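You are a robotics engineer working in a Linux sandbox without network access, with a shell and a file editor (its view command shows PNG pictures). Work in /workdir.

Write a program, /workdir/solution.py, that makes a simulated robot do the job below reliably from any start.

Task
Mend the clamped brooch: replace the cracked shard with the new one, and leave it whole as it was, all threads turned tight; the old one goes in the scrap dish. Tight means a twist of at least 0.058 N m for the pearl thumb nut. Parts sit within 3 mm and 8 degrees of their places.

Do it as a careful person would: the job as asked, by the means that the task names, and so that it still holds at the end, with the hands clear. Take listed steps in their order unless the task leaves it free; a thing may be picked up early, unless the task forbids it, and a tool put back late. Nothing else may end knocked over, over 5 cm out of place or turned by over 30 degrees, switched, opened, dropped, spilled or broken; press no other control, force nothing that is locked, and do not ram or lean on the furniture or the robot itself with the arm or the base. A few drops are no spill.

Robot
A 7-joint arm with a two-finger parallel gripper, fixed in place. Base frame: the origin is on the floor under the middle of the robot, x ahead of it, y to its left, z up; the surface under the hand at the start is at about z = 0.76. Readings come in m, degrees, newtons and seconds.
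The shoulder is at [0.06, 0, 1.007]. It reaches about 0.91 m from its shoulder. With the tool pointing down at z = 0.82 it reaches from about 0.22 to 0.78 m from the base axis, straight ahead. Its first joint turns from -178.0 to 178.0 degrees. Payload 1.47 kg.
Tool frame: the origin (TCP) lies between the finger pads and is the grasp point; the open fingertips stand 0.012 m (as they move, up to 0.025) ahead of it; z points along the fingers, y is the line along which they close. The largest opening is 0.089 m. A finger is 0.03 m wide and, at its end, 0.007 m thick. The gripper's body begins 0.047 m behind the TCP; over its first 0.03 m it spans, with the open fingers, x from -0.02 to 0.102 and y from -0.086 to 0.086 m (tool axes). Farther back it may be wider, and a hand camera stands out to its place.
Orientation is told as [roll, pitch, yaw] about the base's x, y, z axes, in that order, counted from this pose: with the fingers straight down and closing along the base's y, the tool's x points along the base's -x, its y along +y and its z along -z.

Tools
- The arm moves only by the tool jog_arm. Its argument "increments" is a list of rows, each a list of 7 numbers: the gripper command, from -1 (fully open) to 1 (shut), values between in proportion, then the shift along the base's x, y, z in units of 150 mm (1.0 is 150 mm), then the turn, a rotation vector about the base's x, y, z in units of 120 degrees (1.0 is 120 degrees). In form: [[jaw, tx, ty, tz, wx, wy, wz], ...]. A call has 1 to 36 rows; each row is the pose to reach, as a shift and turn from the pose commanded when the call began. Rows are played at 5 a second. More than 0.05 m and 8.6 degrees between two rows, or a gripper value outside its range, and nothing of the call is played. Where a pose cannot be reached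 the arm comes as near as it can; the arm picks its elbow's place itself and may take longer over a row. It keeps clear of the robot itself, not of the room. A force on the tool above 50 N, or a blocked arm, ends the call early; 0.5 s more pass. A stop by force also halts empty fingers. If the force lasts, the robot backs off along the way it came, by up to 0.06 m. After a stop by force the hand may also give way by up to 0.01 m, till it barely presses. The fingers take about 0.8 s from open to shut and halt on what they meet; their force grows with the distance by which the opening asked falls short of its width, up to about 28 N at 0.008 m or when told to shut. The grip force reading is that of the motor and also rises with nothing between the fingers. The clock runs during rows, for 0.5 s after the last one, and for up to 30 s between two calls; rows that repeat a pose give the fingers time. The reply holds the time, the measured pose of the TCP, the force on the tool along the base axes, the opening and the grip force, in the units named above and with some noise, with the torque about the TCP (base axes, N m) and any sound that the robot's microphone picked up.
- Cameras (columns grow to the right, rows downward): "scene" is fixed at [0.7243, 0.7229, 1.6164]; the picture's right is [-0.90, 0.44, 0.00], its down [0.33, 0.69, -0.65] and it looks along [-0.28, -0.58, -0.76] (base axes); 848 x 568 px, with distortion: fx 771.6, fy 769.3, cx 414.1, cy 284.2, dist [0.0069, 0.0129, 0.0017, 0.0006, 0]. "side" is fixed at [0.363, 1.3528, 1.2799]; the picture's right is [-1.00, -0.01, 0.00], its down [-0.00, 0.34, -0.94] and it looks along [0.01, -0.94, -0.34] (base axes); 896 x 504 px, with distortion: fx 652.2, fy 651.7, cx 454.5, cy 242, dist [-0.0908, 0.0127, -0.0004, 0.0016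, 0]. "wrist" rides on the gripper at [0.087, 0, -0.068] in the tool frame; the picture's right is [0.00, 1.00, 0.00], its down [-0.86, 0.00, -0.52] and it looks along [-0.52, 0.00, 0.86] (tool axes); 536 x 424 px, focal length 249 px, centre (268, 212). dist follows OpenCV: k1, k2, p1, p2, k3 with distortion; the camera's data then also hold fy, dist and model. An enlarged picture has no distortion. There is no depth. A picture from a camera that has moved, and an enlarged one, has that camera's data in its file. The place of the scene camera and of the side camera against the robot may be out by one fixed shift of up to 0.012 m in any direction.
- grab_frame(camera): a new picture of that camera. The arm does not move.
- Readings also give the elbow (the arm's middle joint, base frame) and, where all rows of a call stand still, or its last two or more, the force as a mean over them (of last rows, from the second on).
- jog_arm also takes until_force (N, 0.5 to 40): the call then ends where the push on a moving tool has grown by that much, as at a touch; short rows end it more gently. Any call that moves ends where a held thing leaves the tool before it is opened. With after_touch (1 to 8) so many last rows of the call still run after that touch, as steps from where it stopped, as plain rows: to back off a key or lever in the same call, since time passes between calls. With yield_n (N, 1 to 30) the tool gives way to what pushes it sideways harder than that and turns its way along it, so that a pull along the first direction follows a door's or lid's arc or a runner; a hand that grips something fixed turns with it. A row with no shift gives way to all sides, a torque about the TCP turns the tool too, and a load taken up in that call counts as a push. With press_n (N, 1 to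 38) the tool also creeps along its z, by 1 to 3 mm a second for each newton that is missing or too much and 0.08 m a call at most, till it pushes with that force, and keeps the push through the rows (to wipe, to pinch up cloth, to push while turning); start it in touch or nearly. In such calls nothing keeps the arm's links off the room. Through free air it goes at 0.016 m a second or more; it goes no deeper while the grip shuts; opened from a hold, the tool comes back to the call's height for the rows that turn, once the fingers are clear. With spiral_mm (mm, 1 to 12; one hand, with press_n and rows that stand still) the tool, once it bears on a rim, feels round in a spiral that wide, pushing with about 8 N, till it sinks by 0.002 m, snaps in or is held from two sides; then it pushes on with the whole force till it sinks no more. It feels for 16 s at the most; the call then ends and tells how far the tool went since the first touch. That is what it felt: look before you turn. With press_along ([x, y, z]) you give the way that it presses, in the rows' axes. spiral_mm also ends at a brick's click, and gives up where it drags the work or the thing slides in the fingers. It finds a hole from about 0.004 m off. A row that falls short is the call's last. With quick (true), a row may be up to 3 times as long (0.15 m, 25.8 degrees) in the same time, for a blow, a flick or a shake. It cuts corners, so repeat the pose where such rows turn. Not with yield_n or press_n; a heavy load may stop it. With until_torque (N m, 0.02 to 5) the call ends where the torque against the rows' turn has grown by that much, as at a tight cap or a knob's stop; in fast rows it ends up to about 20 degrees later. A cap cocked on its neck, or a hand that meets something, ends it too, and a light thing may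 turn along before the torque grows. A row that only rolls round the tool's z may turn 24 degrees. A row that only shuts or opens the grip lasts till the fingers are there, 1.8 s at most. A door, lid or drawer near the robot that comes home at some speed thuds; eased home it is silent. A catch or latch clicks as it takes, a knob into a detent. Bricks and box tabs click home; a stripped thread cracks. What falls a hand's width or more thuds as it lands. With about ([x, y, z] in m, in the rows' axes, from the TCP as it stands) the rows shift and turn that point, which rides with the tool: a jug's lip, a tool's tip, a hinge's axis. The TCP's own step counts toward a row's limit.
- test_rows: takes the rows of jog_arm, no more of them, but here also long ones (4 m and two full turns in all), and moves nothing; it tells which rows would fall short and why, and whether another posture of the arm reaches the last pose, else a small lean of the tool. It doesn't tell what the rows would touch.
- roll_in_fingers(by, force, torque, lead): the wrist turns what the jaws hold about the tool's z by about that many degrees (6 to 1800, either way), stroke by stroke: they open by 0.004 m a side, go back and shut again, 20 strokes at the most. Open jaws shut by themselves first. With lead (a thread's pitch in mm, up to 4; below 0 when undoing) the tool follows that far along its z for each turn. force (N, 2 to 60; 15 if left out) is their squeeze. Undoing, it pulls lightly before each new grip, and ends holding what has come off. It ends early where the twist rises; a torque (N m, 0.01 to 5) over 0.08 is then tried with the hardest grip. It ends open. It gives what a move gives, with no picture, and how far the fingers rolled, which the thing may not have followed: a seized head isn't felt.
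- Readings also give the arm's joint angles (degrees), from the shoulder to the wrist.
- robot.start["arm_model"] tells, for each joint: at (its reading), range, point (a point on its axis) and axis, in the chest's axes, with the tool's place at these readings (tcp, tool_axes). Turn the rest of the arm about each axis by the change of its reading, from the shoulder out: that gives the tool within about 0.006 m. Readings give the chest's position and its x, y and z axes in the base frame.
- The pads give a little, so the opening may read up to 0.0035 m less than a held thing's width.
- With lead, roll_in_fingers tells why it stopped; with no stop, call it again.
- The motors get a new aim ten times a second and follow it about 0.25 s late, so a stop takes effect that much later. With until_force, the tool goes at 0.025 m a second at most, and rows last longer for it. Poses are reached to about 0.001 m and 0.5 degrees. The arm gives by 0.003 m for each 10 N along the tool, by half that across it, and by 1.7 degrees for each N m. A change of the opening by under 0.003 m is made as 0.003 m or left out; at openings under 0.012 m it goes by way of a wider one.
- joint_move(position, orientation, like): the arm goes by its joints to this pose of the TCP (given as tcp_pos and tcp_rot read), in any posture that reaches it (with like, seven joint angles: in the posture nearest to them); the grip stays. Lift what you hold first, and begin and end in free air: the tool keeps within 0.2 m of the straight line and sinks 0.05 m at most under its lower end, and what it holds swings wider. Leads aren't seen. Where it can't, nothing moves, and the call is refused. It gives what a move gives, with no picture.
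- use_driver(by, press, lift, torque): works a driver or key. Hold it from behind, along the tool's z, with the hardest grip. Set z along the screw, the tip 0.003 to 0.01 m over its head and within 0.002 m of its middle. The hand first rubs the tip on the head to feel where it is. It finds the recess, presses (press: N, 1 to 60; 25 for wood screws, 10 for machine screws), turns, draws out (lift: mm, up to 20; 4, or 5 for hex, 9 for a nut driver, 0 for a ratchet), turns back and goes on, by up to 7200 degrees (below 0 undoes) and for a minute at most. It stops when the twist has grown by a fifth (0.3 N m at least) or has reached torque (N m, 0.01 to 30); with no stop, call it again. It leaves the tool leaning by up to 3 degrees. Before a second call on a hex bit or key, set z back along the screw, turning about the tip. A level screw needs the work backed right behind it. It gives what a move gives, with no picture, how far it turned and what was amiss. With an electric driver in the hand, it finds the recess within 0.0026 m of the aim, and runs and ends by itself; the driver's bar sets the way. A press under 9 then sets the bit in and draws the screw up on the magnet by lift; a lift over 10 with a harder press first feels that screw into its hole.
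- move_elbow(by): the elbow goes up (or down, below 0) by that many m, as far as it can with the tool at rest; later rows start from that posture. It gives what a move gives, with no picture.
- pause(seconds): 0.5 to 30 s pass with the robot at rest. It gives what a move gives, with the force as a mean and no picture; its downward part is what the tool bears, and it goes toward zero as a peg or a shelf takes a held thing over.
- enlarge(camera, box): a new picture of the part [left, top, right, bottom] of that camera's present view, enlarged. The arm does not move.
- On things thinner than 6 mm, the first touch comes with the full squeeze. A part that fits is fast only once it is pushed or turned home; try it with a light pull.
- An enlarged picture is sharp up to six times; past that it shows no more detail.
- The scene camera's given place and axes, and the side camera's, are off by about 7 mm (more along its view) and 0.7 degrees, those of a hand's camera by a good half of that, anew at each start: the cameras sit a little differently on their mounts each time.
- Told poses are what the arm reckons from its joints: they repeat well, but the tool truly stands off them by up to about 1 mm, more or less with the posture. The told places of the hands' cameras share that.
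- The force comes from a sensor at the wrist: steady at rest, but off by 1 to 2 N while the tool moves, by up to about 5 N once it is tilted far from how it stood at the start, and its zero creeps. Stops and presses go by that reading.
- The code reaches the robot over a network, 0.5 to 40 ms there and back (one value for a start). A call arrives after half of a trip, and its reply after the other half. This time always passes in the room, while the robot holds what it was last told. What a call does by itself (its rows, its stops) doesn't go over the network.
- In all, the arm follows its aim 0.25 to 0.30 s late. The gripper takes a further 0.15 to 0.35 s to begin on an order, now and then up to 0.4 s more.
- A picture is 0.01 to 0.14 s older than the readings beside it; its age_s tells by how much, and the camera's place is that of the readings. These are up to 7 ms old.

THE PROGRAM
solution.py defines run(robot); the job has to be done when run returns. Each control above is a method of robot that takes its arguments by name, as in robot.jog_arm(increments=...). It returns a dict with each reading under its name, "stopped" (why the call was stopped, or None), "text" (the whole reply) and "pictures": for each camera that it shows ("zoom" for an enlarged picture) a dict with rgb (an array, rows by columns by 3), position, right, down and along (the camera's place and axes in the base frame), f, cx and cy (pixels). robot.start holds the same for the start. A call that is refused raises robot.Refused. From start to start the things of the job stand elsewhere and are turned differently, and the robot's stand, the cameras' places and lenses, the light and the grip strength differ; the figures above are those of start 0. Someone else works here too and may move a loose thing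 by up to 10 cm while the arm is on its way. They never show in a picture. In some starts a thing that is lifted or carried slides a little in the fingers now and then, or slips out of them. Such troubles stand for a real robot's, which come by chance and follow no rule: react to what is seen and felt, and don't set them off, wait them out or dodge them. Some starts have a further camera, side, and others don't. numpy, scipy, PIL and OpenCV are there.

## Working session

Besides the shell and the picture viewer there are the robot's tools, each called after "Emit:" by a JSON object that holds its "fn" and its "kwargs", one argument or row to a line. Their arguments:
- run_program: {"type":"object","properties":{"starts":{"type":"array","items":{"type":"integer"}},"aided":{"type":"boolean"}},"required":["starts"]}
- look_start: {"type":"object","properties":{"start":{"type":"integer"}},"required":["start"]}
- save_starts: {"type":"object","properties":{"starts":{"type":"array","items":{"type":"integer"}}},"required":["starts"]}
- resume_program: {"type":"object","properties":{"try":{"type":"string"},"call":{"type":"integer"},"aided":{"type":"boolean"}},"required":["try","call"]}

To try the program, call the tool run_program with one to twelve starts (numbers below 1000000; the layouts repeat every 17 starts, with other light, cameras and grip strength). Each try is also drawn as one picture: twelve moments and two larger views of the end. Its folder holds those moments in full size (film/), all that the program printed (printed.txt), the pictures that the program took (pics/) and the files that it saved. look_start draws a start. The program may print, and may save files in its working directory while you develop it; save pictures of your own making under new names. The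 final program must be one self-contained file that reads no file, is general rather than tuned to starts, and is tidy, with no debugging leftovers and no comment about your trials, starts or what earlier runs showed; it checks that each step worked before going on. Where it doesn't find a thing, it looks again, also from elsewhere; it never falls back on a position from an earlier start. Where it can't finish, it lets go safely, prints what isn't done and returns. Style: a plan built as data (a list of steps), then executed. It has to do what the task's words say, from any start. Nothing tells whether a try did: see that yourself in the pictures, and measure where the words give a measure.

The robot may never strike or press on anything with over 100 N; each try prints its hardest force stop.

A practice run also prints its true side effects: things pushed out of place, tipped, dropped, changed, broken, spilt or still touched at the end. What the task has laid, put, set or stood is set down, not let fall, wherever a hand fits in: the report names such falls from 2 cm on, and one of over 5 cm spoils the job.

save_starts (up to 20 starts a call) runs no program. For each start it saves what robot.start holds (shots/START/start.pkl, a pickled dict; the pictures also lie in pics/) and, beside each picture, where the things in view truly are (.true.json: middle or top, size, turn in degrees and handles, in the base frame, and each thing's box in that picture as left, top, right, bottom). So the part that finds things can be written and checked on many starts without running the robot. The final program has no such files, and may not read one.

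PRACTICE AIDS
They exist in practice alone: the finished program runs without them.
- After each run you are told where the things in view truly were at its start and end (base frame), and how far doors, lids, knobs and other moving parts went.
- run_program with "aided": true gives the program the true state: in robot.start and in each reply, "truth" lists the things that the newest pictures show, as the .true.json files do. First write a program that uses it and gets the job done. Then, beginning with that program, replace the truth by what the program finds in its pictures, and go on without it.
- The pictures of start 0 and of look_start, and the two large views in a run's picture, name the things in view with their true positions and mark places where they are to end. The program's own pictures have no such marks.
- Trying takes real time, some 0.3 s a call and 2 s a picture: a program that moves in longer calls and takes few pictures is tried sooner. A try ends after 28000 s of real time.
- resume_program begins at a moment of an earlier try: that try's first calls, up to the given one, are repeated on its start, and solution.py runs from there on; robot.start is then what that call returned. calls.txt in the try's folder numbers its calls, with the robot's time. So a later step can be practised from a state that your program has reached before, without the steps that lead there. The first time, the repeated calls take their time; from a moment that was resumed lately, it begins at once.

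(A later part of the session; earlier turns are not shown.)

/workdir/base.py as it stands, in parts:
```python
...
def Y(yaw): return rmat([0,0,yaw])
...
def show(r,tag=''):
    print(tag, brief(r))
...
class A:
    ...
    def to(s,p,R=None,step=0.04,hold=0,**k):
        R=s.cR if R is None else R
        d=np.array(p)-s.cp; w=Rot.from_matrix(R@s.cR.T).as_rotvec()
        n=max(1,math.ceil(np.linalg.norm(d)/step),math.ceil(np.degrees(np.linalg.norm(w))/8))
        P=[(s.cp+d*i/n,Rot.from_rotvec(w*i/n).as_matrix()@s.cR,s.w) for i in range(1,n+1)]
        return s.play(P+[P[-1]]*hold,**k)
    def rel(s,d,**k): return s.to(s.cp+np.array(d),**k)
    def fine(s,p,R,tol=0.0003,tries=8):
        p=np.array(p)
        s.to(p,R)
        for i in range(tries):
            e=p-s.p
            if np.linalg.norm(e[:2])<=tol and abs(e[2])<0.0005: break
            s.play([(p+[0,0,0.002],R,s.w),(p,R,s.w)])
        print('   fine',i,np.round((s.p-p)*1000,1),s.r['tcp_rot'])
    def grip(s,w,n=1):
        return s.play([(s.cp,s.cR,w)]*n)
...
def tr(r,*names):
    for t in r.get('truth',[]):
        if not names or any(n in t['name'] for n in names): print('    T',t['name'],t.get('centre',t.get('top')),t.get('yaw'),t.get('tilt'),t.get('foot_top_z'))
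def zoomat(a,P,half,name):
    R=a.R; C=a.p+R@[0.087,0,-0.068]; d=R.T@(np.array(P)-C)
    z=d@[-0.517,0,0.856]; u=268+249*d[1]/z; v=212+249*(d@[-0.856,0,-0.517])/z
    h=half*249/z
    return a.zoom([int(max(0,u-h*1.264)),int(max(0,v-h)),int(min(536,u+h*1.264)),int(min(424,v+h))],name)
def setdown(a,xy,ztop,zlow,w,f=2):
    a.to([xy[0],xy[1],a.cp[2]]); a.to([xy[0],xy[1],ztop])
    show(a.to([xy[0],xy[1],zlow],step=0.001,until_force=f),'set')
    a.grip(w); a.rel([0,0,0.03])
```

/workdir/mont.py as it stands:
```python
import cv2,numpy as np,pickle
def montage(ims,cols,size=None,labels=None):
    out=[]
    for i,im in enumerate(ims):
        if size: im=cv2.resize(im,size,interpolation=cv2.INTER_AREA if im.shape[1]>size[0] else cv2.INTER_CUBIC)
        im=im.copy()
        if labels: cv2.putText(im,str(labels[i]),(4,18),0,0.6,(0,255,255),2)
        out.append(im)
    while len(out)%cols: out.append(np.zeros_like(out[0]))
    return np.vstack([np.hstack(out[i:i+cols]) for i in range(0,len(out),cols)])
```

View /workdir/v/a.png

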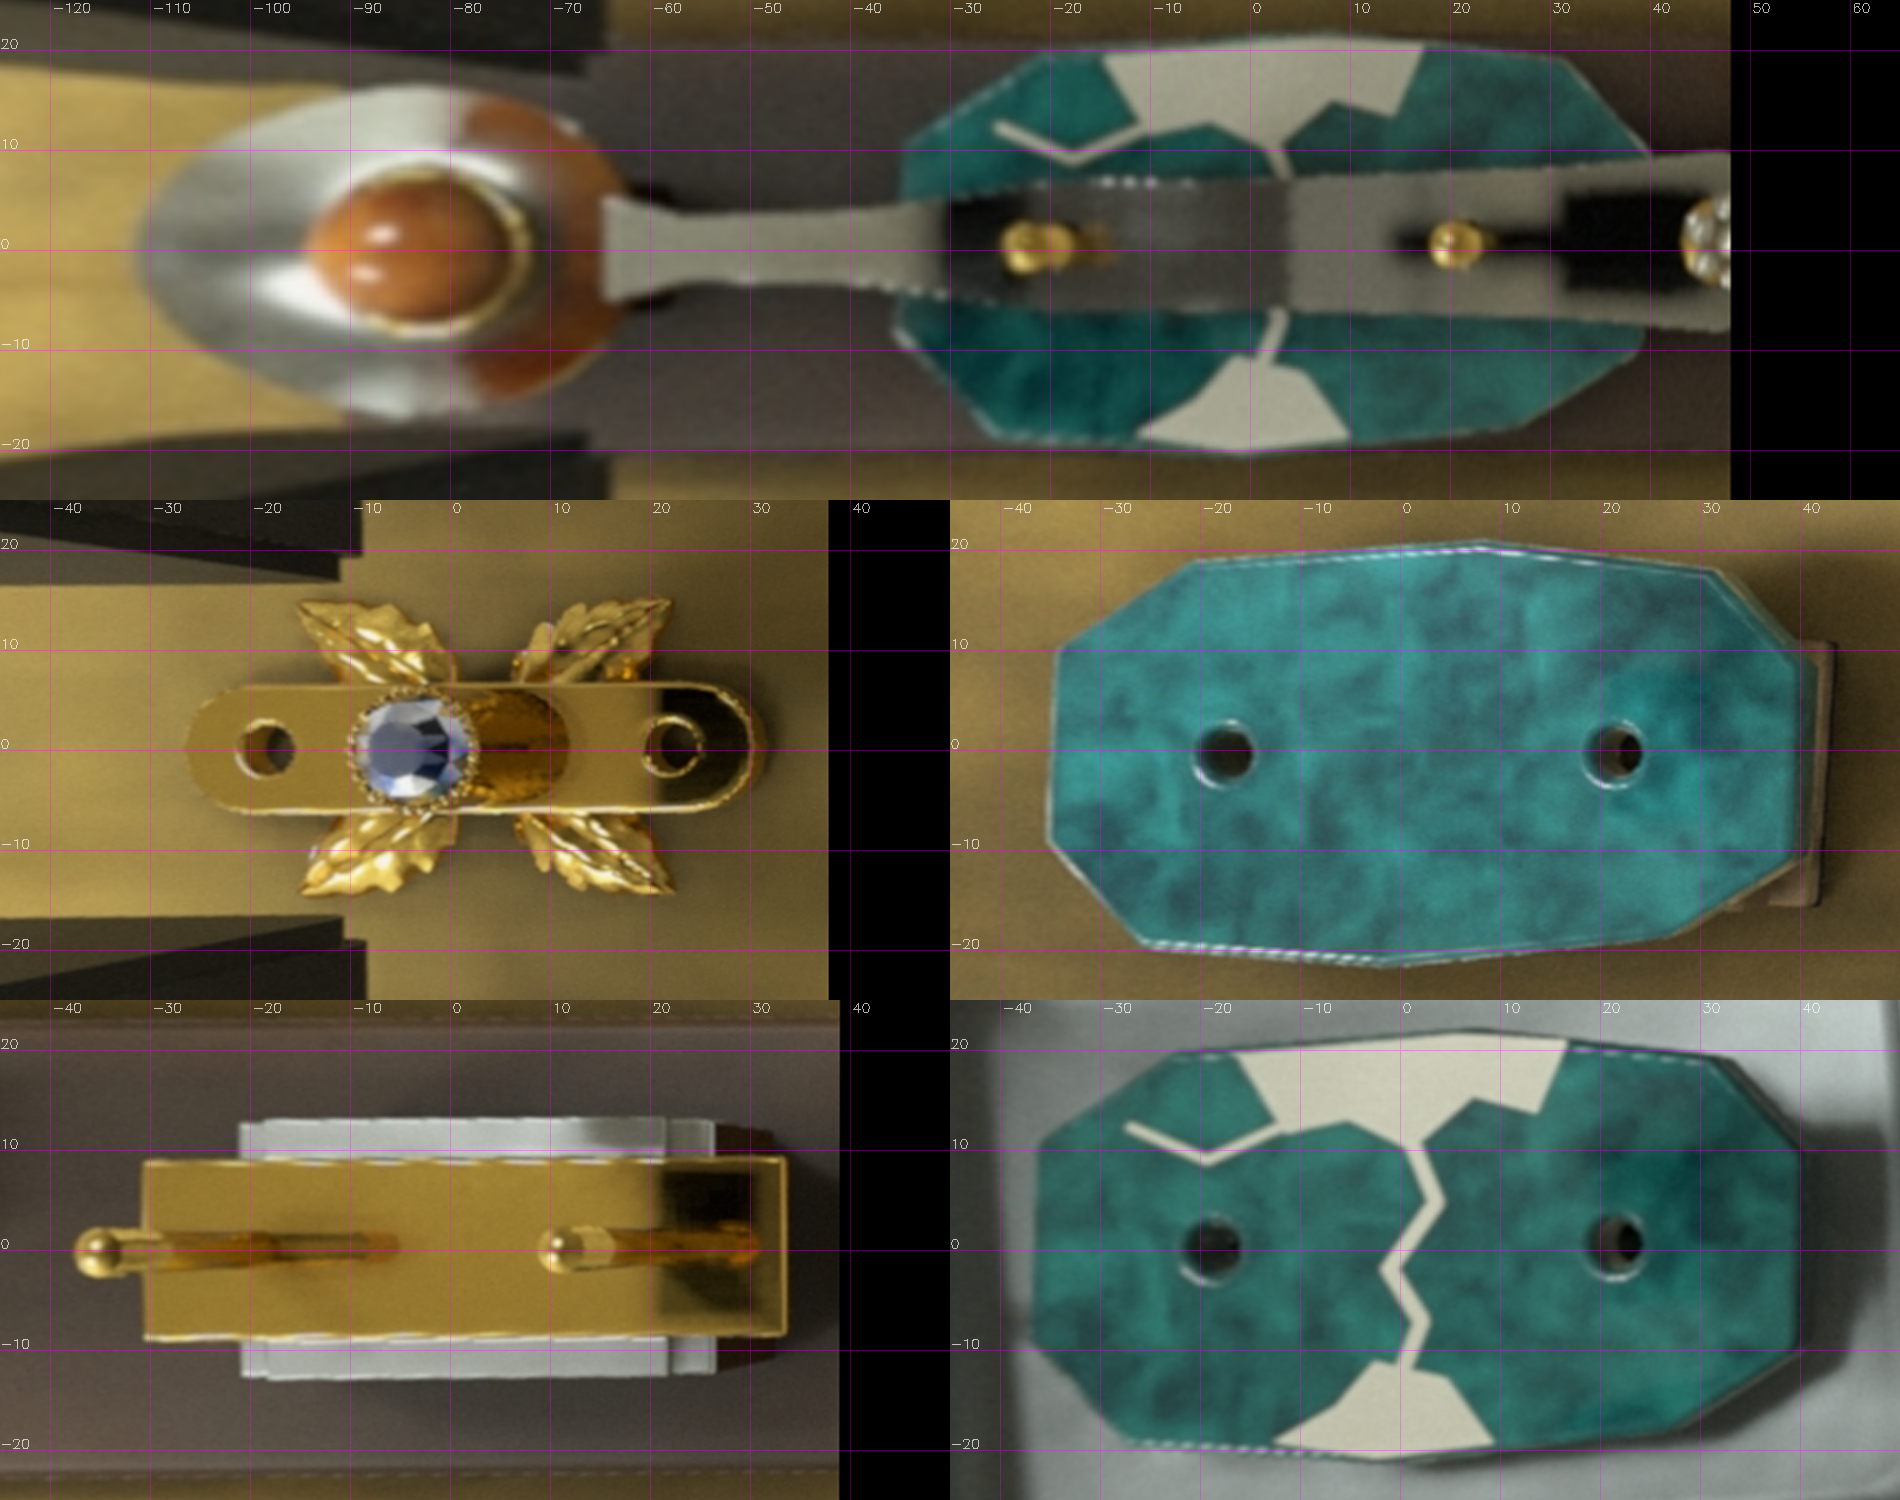

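```bash
cd /workdir
grep -n enlarge runs/012_start0/calls.txt | tail -10 | tr '\n' ';'; cat > ex1.py <<'E'
def run(robot):
    a=A(robot,0.025)
    a.grip(0.018)
    a.to([0.45,0.363-0.046,0.835],Y(-90))
    a.fine([0.45,0.363-0.046,0.829],Y(-90))
    show(a.rel([0,0,-0.012],step=0.001,until_force=2),'touch')
    a.rel([0,0,0.0007])
    show(a.grip(0),'grip')
    show(a.rel([0,0,0.02],step=0.002),'lift')
    a.rel([0,0,0.01])
    tr(zoomat(a,a.p+[0,0.04,-0.022],0.05,'p0'),'spoon')
    setdown(a,[0.44,0.12],0.795,0.775,0.018)
    tr(zoomat(a,[0.44,0.14,0.763],0.09,'p1'),'spoon')
    a.fine([0.44,0.12,0.795],Y(-90))
    show(a.rel([0,0,-0.012],step=0.001,until_force=2),'touch')
    a.rel([0,0,0.001])
    show(a.grip(0),'grip')
    show(a.rel([0,0,0.02],step=0.002),'lift')
    tr(zoomat(a,a.p+[0,0.04,-0.022],0.05,'p2'),'spoon')
    a.rel([0,0,0.04])
    a.to([0.45,0.363-0.046,0.845])
    a.fine([0.45,0.363-0.046,0.840],Y(-90))
    tr(zoomat(a,a.p+[0,0.04,-0.022],0.05,'p3'),'spoon')
    show(a.rel([0,0,-0.02],step=0.001,until_force=3),'insert')
    a.grip(0.018)
    a.rel([0,0,0.03])
    tr(zoomat(a,a.p+[0,0.04,-0.04],0.05,'p4'),'spoon')
E
cat base.py ex1.py > solution.py
```

```text
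174:174 376.2 s enlarge;180:180 383.7 s enlarge;183:183 386.6 s enlarge;197:197 400.4 s enlarge;204:204 409.0 s enlarge;208:208 413.4 s enlarge;213:213 420.6 s enlarge;215:215 422.1 s enlarge;222:222 430.1 s enlarge;225:225 432.7 s enlarge;
```

Emit:
{"fn": "resume_program", "kwargs": {
  "try": "012_start0",
  "call": 182,
  "aided": true
}}

```text
start 0: the program ran to its end; ended at 430 s after 37 calls; force stops 0; side effects: none; picture: runs/014_start0/film.png
truly, at the start (base frame, m): new shard middle [0.352, 0.211, 0.774], turned -79.0 degrees; jewelled spoon middle [0.45, 0.335, 0.798], turned -90.0 degrees; leaf spray middle [0.45, 0.363, 0.806], turned -90.0 degrees; pearl thumb nut middle [0.45, 0.383, 0.811], turned -90.0 degrees; pearl thumb nut middle [0.45, 0.343, 0.811], turned -90.0 degrees; cracked shard middle [0.45, 0.363, 0.793], turned -90.0 degrees; scrap dish top [0.341, 0.446, 0.764], turned -87.0 degrees; wood blank middle [0.55, 0.1, 0.763], turned -87.0 degrees; shard rest middle [0.352, 0.211, 0.765], turned -83.0 degrees; wood blank middle [0.55, 0.21, 0.763], turned -94.0 degrees; sponge middle [0.65, 0.12, 0.776]
truly, at the end (base frame, m): new shard middle [0.352, 0.211, 0.774], turned -79.0 degrees; jewelled spoon middle [0.451, 0.335, 0.798], turned -88.0 degrees; leaf spray middle [0.36, 0.12, 0.766], turned -90.0 degrees; pearl thumb nut middle [0.52, 0.322, 0.768], turned -49.0 degrees; pearl thumb nut middle [0.52, 0.298, 0.768], turned -60.0 degrees; cracked shard middle [0.45, 0.363, 0.793], turned -90.0 degrees; scrap dish top [0.341, 0.446, 0.764], turned -87.0 degrees; shard rest middle [0.352, 0.211, 0.765], turned -83.0 degrees; wood blank middle [0.55, 0.21, 0.763], turned -94.0 degrees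; scrap dish middle [0.341, 0.446, 0.768], turned -87.0 degrees; polishing cloth middle [0.61, 0.44, 0.761], its own corners [[0.532, 0.503, 0.761], [0.546, 0.365, 0.761], [0.684, 0.381, 0.761], [0.668, 0.518, 0.761]], 96% lying open; wood blank middle [0.55, 0.1, 0.763], turned -87.0 degrees; sponge middle [0.65, 0.12, 0.776]; pliers middle [0.748, 0.418, 0.768], turned -85.0 degrees; glue brush middle [0.735, 0.18, 0.765], turned -82.0 degrees; magnifying glass middle [0.84, 0.23, 0.769], turned -86.0 degrees
truly, parts that move: dial turns from 0 (shut) to 355 (open) degrees: 0 at the start, 0 to 0 on the way, 0 at the end; cement box flap turns from 0 (shut) to 150 (open) degrees: -0 at the start, -0 to -0 on the way, -0 at the end
   fine 6 [-0.1  0.2  0.4] [-0.2, 0.2, -90.0]
touch time: 397.6 | pos: [0.4497, 0.3169, 0.8223] | rot: [-0.2, 0.2, -89.9] | force: [-0.1, 0.5, 0.5] | tq: [-0.03, -0.03, 0.0] | width: 0.0176 | ff: 0.1 | stopped in row 9: touch
grip time: 399.6 | pos: [0.4501, 0.3168, 0.8242] | rot: [-0.1, 0.2, -90.0] | force: [-1.3, -0.2, 2.7] | mean force: [-0.7, 0.17, 1.37] | tq: [-0.06, -0.08, -0.01] | width: 0.0 | ff: 22.1
lift time: 400.5 | pos: [0.4497, 0.3165, 0.828] | rot: [-0.1, 0.2, -90.0] | force: [-0.5, -0.1, -0.1] | tq: [0.02, -0.08, 0.0] | width: 0.0 | ff: 22.1 | stopped in row 4: the held thing left the tool; the commanded pose is now the measured one
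    T jewelled spoon [0.45, 0.335, 0.798] -90.0 0 [0.792, 0.804]
set time: 407.1 | pos: [0.4396, 0.1203, 0.7846] | rot: [-0.2, 0.2, -90.0] | force: [-0.5, 0.0, 0.7] | tq: [-0.02, -0.04, 0.0] | width: 0.0 | ff: 22.2 | stopped in row 13: touch
    T jewelled spoon [0.45, 0.335, 0.798] -90.0 0 [0.792, 0.804]
   fine 1 [0.2 0.1 0.1] [0.2, -0.1, -89.9]
touch time: 414.0 | pos: [0.4404, 0.1197, 0.7852] | rot: [0.2, -0.1, -89.9] | force: [-0.3, 0.3, 0.7] | tq: [-0.04, 0.0, -0.01] | width: 0.0181 | ff: 0.2 | stopped in row 13: touch
grip time: 416.2 | pos: [0.4405, 0.1196, 0.7864] | rot: [0.2, -0.1, -89.9] | force: [-0.1, 0.3, 0.0] | mean force: [-0.12, 0.29, 0.06] | tq: [-0.04, -0.03, 0.0] | width: 0.0 | ff: 23.4
lift time: 418.9 | pos: [0.4405, 0.1201, 0.8067] | rot: [0.2, 0.0, -90.0] | force: [-0.4, 0.3, 0.0] | tq: [-0.05, -0.06, -0.01] | width: 0.0 | ff: 22.6
    T jewelled spoon [0.45, 0.335, 0.798] -90.0 0 [0.792, 0.804]
   fine 1 [-0.2 -0.1 -0.1] [-0.2, 0.1, -89.9]
    T jewelled spoon [0.45, 0.335, 0.798] -90.0 0 [0.792, 0.804]
insert time: 427.9 | pos: [0.4502, 0.317, 0.8238] | rot: [-0.2, 0.1, -90.0] | force: [-0.7, 0.4, 0.8] | tq: [-0.03, -0.11, -0.01] | width: 0.0 | ff: 21.7 | stopped in row 19: touch
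    T jewelled spoon [0.451, 0.335, 0.798] -88.0 0 [0.792, 0.804]
```

```bash
cd /workdir; d=$(ls -d runs/* | tail -1); head -5 $d/printed.txt; tail -1 $d/calls.txt; python3 -c "
from mont import *
import glob
f=sorted(glob.glob('$d/p?.png'))
cv2.imwrite('v/a.png',montage([cv2.imread(x) for x in f],3,(536,424)))
"
```

```text
   fine 6 [-0.1  0.2  0.4] [-0.2, 0.2, -90.0]
touch time: 397.6 | pos: [0.4497, 0.3169, 0.8223] | rot: [-0.2, 0.2, -89.9] | force: [-0.1, 0.5, 0.5] | tq: [-0.03, -0.03, 0.0] | width: 0.0176 | ff: 0.1 | stopped in row 9: touch
grip time: 399.6 | pos: [0.4501, 0.3168, 0.8242] | rot: [-0.1, 0.2, -90.0] | force: [-1.3, -0.2, 2.7] | mean force: [-0.7, 0.17, 1.37] | tq: [-0.06, -0.08, -0.01] | width: 0.0 | ff: 22.1
lift time: 400.5 | pos: [0.4497, 0.3165, 0.828] | rot: [-0.1, 0.2, -90.0] | force: [-0.5, -0.1, -0.1] | tq: [0.02, -0.08, 0.0] | width: 0.0 | ff: 22.1 | stopped in row 4: the held thing left the tool; the commanded pose is now the measured one
    T jewelled spoon [0.45, 0.335, 0.798] -90.0 0 [0.792, 0.804]
219 429.9 s enlarge
```

View /workdir/v/a.png

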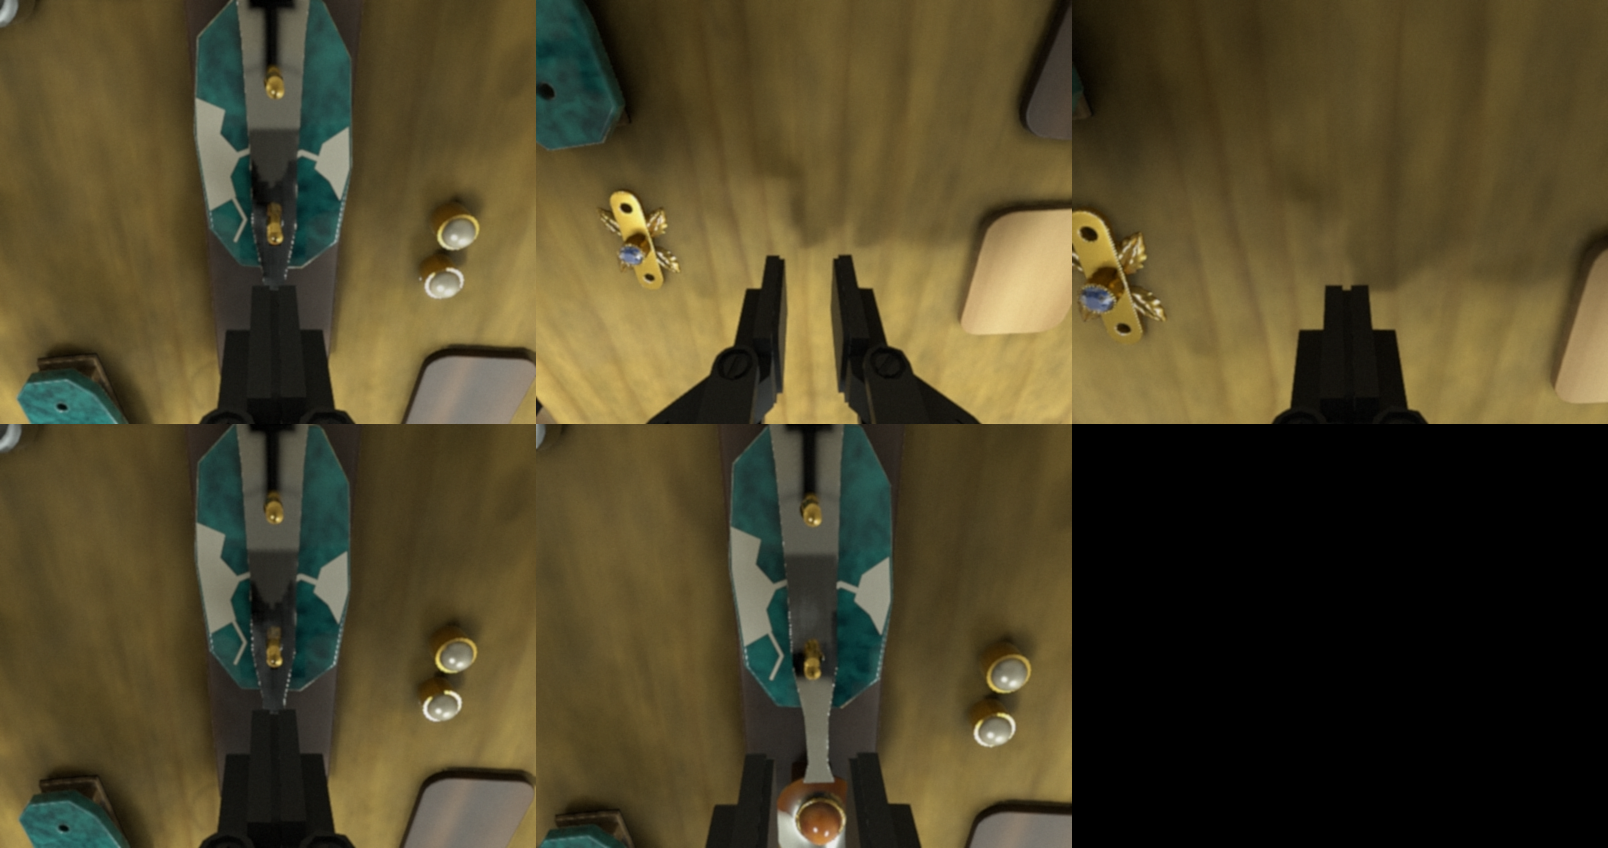

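```bash
cd /workdir; cat > ex1.py <<'E'
def run(robot):
    a=A(robot,0.025)
    a.grip(0.018)
    for tilt in (14,):
        R=Y(-90)@Rot.from_euler('y',tilt,degrees=True).as_matrix()
        k=-(0.0252*R[:,2]-0.015*R[:,0])
        c=np.array([0.45,0.363-0.057,0.794])+k
        a.to(c+[0,0,0.02],R)
        a.fine(c,R); show(a.r,'down')
        show(a.grip(0),'grip')
        show(a.rel([0,0,0.02],step=0.002),'lift')
        a.rel([0,0,0.01])
        tr(zoomat(a,a.p+[0,0.04,-0.022],0.05,'p0'),'spoon')
        d=np.array([0.44,0.12,0.761])+k
        setdown(a,d,d[2]+0.008,d[2]-0.01,0.018)
        tr(zoomat(a,[0.44,0.14,0.763],0.09,'p1'),'spoon')
        a.fine(d+[0,0,0.008],R)
        show(a.rel([0,0,-0.012],step=0.001,until_force=2),'touch')
        a.rel([0,0,0.001])
        show(a.grip(0),'grip')
        show(a.rel([0,0,0.02],step=0.002),'lift')
        tr(zoomat(a,a.p+[0,0.04,-0.022],0.05,'p2'),'spoon')
        a.rel([0,0,0.04])
        a.to(c+[0,0,0.025])
        a.fine(c+[0,0,0.018],R)
        tr(zoomat(a,a.p+[0,0.04,-0.022],0.05,'p3'),'spoon')
        show(a.rel([0,0,-0.022],step=0.001,until_force=3),'insert')
        a.grip(0.018)
        a.rel([0,0,0.03])
        tr(zoomat(a,a.p+[0,0.04,-0.04],0.05,'p4'),'spoon')
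E
cat base.py ex1.py > solution.py
```

```text
(no output)
```

Emit:
{"fn": "resume_program", "kwargs": {
  "try": "012_start0",
  "call": 182,
  "aided": true
}}

```text
start 0: the program ran to its end; ended at 439 s after 44 calls; force stops 0; side effects: none; picture: runs/015_start0/film.png
truly, at the start (base frame, m): new shard middle [0.352, 0.211, 0.774], turned -79.0 degrees; jewelled spoon middle [0.45, 0.335, 0.798], turned -90.0 degrees; leaf spray middle [0.45, 0.363, 0.806], turned -90.0 degrees; pearl thumb nut middle [0.45, 0.383, 0.811], turned -90.0 degrees; pearl thumb nut middle [0.45, 0.343, 0.811], turned -90.0 degrees; cracked shard middle [0.45, 0.363, 0.793], turned -90.0 degrees; scrap dish top [0.341, 0.446, 0.764], turned -87.0 degrees; wood blank middle [0.55, 0.1, 0.763], turned -87.0 degrees; shard rest middle [0.352, 0.211, 0.765], turned -83.0 degrees; wood blank middle [0.55, 0.21, 0.763], turned -94.0 degrees; sponge middle [0.65, 0.12, 0.776]
truly, at the end (base frame, m): new shard middle [0.352, 0.211, 0.774], turned -79.0 degrees; jewelled spoon middle [0.45, 0.336, 0.798], turned -90.0 degrees; leaf spray middle [0.36, 0.12, 0.766], turned -90.0 degrees; pearl thumb nut middle [0.52, 0.322, 0.768], turned -49.0 degrees; pearl thumb nut middle [0.52, 0.298, 0.768], turned -60.0 degrees; cracked shard middle [0.45, 0.363, 0.793], turned -90.0 degrees; scrap dish top [0.341, 0.446, 0.764], turned -87.0 degrees; shard rest middle [0.352, 0.211, 0.765], turned -83.0 degrees; wood blank middle [0.55, 0.21, 0.763], turned -94.0 degrees; scrap dish middle [0.341, 0.446, 0.768], turned -87.0 degrees; polishing cloth middle [0.61, 0.44, 0.761], its own corners [[0.532, 0.503, 0.761], [0.546, 0.365, 0.761], [0.684, 0.381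, 0.761], [0.668, 0.518, 0.761]], 96% lying open; wood blank middle [0.55, 0.1, 0.763], turned -87.0 degrees; sponge middle [0.65, 0.12, 0.776]; pliers middle [0.748, 0.418, 0.768], turned -85.0 degrees; glue brush middle [0.735, 0.18, 0.765], turned -82.0 degrees; magnifying glass middle [0.84, 0.23, 0.769], turned -86.0 degrees
truly, parts that move: cement box flap turns from 0 (shut) to 150 (open) degrees: -0 at the start, -0 to -0 on the way, -0 at the end
   fine 7 [-0.5 -0.4  0.6] [-0.1, 13.9, -90.4]
down time: 397.5 | pos: [0.4495, 0.3141, 0.8227] | rot: [-0.1, 13.9, -90.4] | force: [-0.3, 0.3, 0.3] | tq: [-0.03, -0.05, -0.01] | width: 0.0176 | ff: 0.0
grip time: 398.7 | pos: [0.4495, 0.3141, 0.8227] | rot: [-0.1, 13.9, -90.4] | force: [-0.4, 0.2, 0.5] | mean force: [-0.34, 0.17, 0.36] | tq: [-0.02, -0.06, -0.01] | width: 0.0067 | ff: 27.4
lift time: 401.5 | pos: [0.45, 0.3142, 0.8422] | rot: [-0.1, 13.9, -90.3] | force: [-0.5, 0.1, -0.3] | tq: [0.01, -0.08, -0.02] | width: 0.0067 | ff: 27.5
    T jewelled spoon [0.45, 0.336, 0.828] -90.0 0 [0.821, 0.834]
set time: 407.4 | pos: [0.4394, 0.1285, 0.7906] | rot: [-0.1, 13.9, -90.4] | force: [0.0, 0.2, -0.1] | tq: [-0.01, 0.0, 0.0] | width: 0.0067 | ff: 27.9 | stopped in row 9: touch
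    T jewelled spoon [0.44, 0.15, 0.764] -90.0 2 [0.755, 0.773]
   fine 7 [ 0.4  0.2 -0.2] [-0.1, 13.9, -89.9]
touch time: 421.1 | pos: [0.4406, 0.1286, 0.7881] | rot: [-0.1, 13.9, -89.9] | force: [-0.4, 0.3, 0.3] | tq: [0.0, -0.03, 0.0] | width: 0.0181 | ff: 0.1 | stopped in row 13: touch
grip time: 423.3 | pos: [0.4404, 0.1287, 0.7893] | rot: [-0.1, 13.9, -89.9] | force: [-0.2, 0.1, 0.0] | mean force: [-0.25, 0.09, 0.07] | tq: [0.01, -0.02, -0.01] | width: 0.0067 | ff: 27.6
lift time: 426.0 | pos: [0.4408, 0.1286, 0.809] | rot: [-0.1, 13.9, -89.9] | force: [-0.4, -0.2, 0.1] | tq: [0.03, -0.05, -0.02] | width: 0.0067 | ff: 27.7
    T jewelled spoon [0.441, 0.15, 0.784] -90.0 3 [0.774, 0.794]
   fine 1 [-0.1  0.2  0.2] [0.1, 14.1, -89.8]
    T jewelled spoon [0.45, 0.336, 0.816] -90.0 3 [0.806, 0.825]
insert time: 437.0 | pos: [0.45, 0.3145, 0.8223] | rot: [0.1, 14.2, -89.8] | force: [-0.3, -0.4, 1.0] | tq: [0.11, -0.11, -0.04] | width: 0.0067 | ff: 28.0 | stopped in row 22: touch
    T jewelled spoon [0.45, 0.336, 0.798] -90.0 0 [0.792, 0.804]
```

```bash
cd /workdir; d=$(ls -d runs/* | tail -1); head -3 $d/printed.txt; tail -1 $d/calls.txt; python3 -c "
from mont import *
import glob
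f=sorted(glob.glob('$d/p?.png'))
cv2.imwrite('v/a.png',montage([cv2.imread(x) for x in f],3,(536,424)))
"
```

```text
   fine 7 [-0.5 -0.4  0.6] [-0.1, 13.9, -90.4]
down time: 397.5 | pos: [0.4495, 0.3141, 0.8227] | rot: [-0.1, 13.9, -90.4] | force: [-0.3, 0.3, 0.3] | tq: [-0.03, -0.05, -0.01] | width: 0.0176 | ff: 0.0
grip time: 398.7 | pos: [0.4495, 0.3141, 0.8227] | rot: [-0.1, 13.9, -90.4] | force: [-0.4, 0.2, 0.5] | mean force: [-0.34, 0.17, 0.36] | tq: [-0.02, -0.06, -0.01] | width: 0.0067 | ff: 27.4
226 439.0 s enlarge
```

View /workdir/v/a.png

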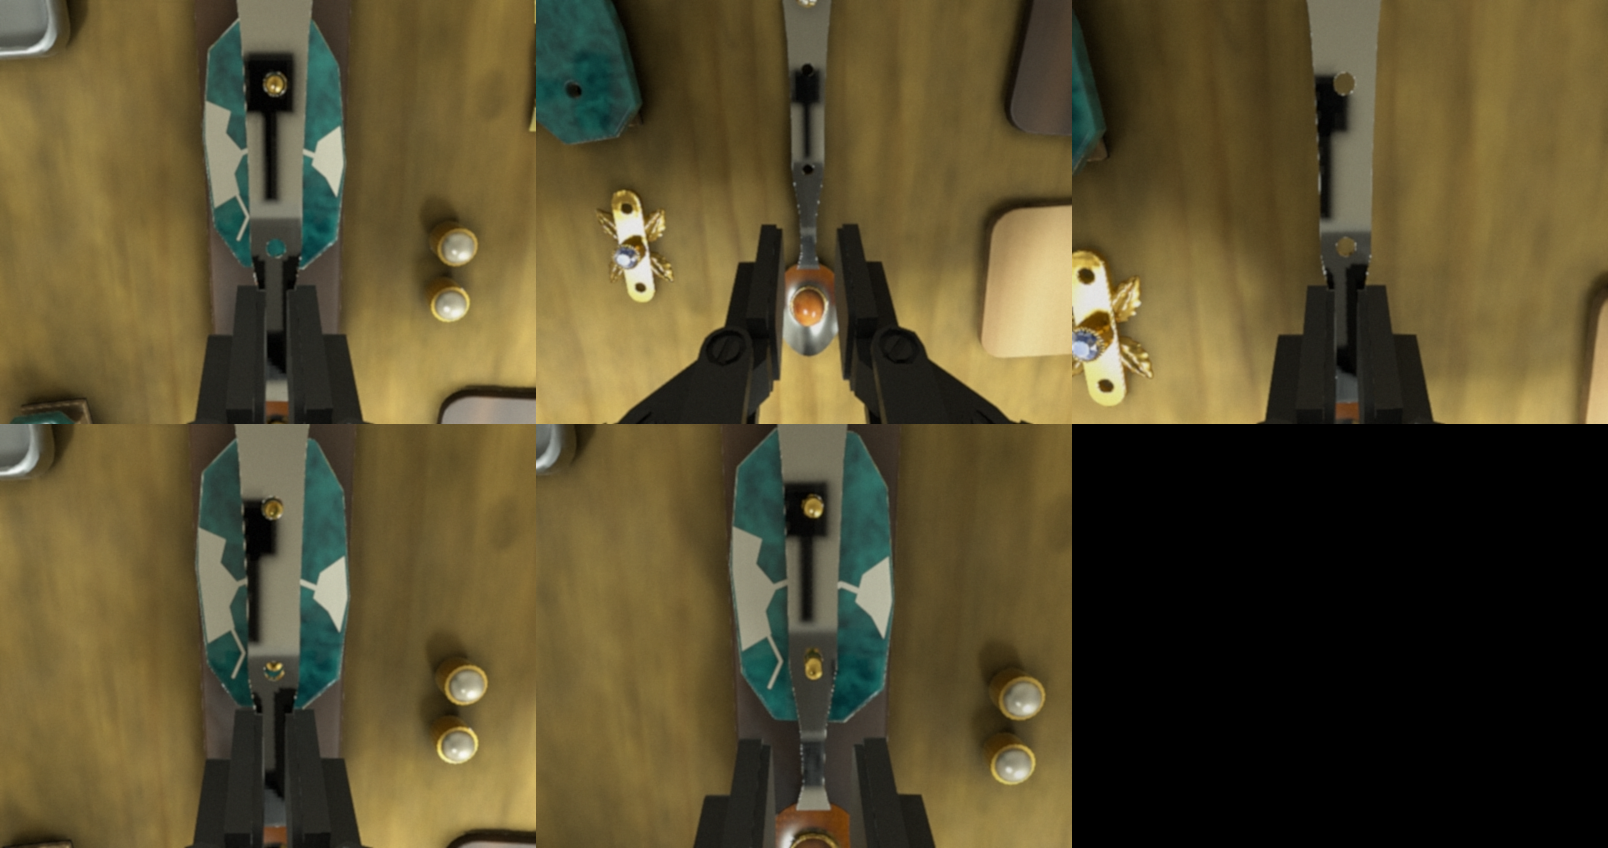

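```bash
cd /workdir && ls && cat base.py && cat ex1.py
```

```text
E0.pkl
base.py
cal1.py
ex1.py
mont.py
pics
runs
shots
solution.py
start0
v
vis0.py
import numpy as np, cv2, pickle, json, math
from scipy.spatial.transform import Rotation as Rot
R0=np.diag([-1.,1,-1])
def rmat(rpy): return Rot.from_euler('xyz',rpy,degrees=True).as_matrix()@R0
def Y(yaw): return rmat([0,0,yaw])
def brief(r):
    t=[x for x in r['text'].split('\n') if not x.startswith(('chest','elbow','joint'))]
    return ' | '.join(t).replace('the force on the tool changed by as much as was asked; the commanded pose now lies on the row\'s line, as far along as the tool got','touch').replace('wrist_torque','tq').replace('finger_force','ff').replace('tcp_','')
def show(r,tag=''):
    print(tag, brief(r))
def save(p,name):
    cv2.imwrite(name+'.png',p['rgb'][...,::-1])
    pickle.dump(p,open(name+'.pkl','wb'))
def jawof(w): return float(np.clip(1-2*w/0.089,-1,1))
class A:
    def __init__(s,robot,w=0.089):
        s.rb=robot; s.r=robot.start; s.w=w; s.sync()
    def sync(s): s.cp=s.p; s.cR=s.R
    @property
    def p(s): return np.array(s.r['tcp_pos'])
    @property
    def R(s): return rmat(s.r['tcp_rot'])
    def do(s,name,**k):
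        r=getattr(s.rb,name)(**k)
        if 'tcp_pos' in r: s.r=r
        if name in('roll_in_fingers',): s.sync()
        if name=='joint_move': s.cp=np.array(k['position']); s.cR=rmat(k['orientation'])
        return r
    def play(s,poses,**k):
        rows=[[jawof(w),*((p-s.cp)/0.15),*(Rot.from_matrix(R@s.cR.T).as_rotvec(degrees=True)/120)] for p,R,w in poses]
        r=s.do('jog_arm',increments=[[float(x) for x in r] for r in rows],**k)
        s.w=poses[-1][2]
        if r['stopped'] or 'press_n' in k or 'yield_n' in k: s.sync()
        else: s.cp,s.cR=poses[-1][:2]
        return r
    def to(s,p,R=None,step=0.04,hold=0,**k):
        R=s.cR if R is None else R
        d=np.array(p)-s.cp; w=Rot.from_matrix(R@s.cR.T).as_rotvec()
        n=max(1,math.ceil(np.linalg.norm(d)/step),math.ceil(np.degrees(np.linalg.norm(w))/8))
        P=[(s.cp+d*i/n,Rot.from_rotvec(w*i/n).as_matrix()@s.cR,s.w) for i in range(1,n+1)]
        return s.play(P+[P[-1]]*hold,**k)
    def rel(s,d,**k): return s.to(s.cp+np.array(d),**k)
    def fine(s,p,R,tol=0.0003,tries=8):
        p=np.array(p)
        s.to(p,R)
        for i in range(tries):
            e=p-s.p
            if np.linalg.norm(e[:2])<=tol and abs(e[2])<0.0005: break
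            s.play([(p+[0,0,0.002],R,s.w),(p,R,s.w)])
        print('   fine',i,np.round((s.p-p)*1000,1),s.r['tcp_rot'])
    def grip(s,w,n=1):
        return s.play([(s.cp,s.cR,w)]*n)
    def zoom(s,box,name=None,cam='wrist'):
        r=s.rb.enlarge(camera=cam,box=box)
        if name: save(r['pictures']['zoom'],name)
        return r
def tr(r,*names):
    for t in r.get('truth',[]):
        if not names or any(n in t['name'] for n in names): print('    T',t['name'],t.get('centre',t.get('top')),t.get('yaw'),t.get('tilt'),t.get('foot_top_z'))
def zoomat(a,P,half,name):
    R=a.R; C=a.p+R@[0.087,0,-0.068]; d=R.T@(np.array(P)-C)
    z=d@[-0.517,0,0.856]; u=268+249*d[1]/z; v=212+249*(d@[-0.856,0,-0.517])/z
    h=half*249/z
    return a.zoom([int(max(0,u-h*1.264)),int(max(0,v-h)),int(min(536,u+h*1.264)),int(min(424,v+h))],name)
def setdown(a,xy,ztop,zlow,w,f=2):
    a.to([xy[0],xy[1],a.cp[2]]); a.to([xy[0],xy[1],ztop])
    show(a.to([xy[0],xy[1],zlow],step=0.001,until_force=f),'set')
    a.grip(w); a.rel([0,0,0.03])
def run(robot):
    a=A(robot,0.025)
    a.grip(0.018)
    for tilt in (14,):
        R=Y(-90)@Rot.from_euler('y',tilt,degrees=True).as_matrix()
        k=-(0.0252*R[:,2]-0.015*R[:,0])
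        c=np.array([0.45,0.363-0.057,0.794])+k
        a.to(c+[0,0,0.02],R)
        a.fine(c,R); show(a.r,'down')
        show(a.grip(0),'grip')
        show(a.rel([0,0,0.02],step=0.002),'lift')
        a.rel([0,0,0.01])
        tr(zoomat(a,a.p+[0,0.04,-0.022],0.05,'p0'),'spoon')
        d=np.array([0.44,0.12,0.761])+k
        setdown(a,d,d[2]+0.008,d[2]-0.01,0.018)
        tr(zoomat(a,[0.44,0.14,0.763],0.09,'p1'),'spoon')
        a.fine(d+[0,0,0.008],R)
        show(a.rel([0,0,-0.012],step=0.001,until_force=2),'touch')
        a.rel([0,0,0.001])
        show(a.grip(0),'grip')
        show(a.rel([0,0,0.02],step=0.002),'lift')
        tr(zoomat(a,a.p+[0,0.04,-0.022],0.05,'p2'),'spoon')
        a.rel([0,0,0.04])
        a.to(c+[0,0,0.025])
        a.fine(c+[0,0,0.018],R)
        tr(zoomat(a,a.p+[0,0.04,-0.022],0.05,'p3'),'spoon')
        show(a.rel([0,0,-0.022],step=0.001,until_force=3),'insert')
        a.grip(0.018)
        a.rel([0,0,0.03])
        tr(zoomat(a,a.p+[0,0.04,-0.04],0.05,'p4'),'spoon')
```

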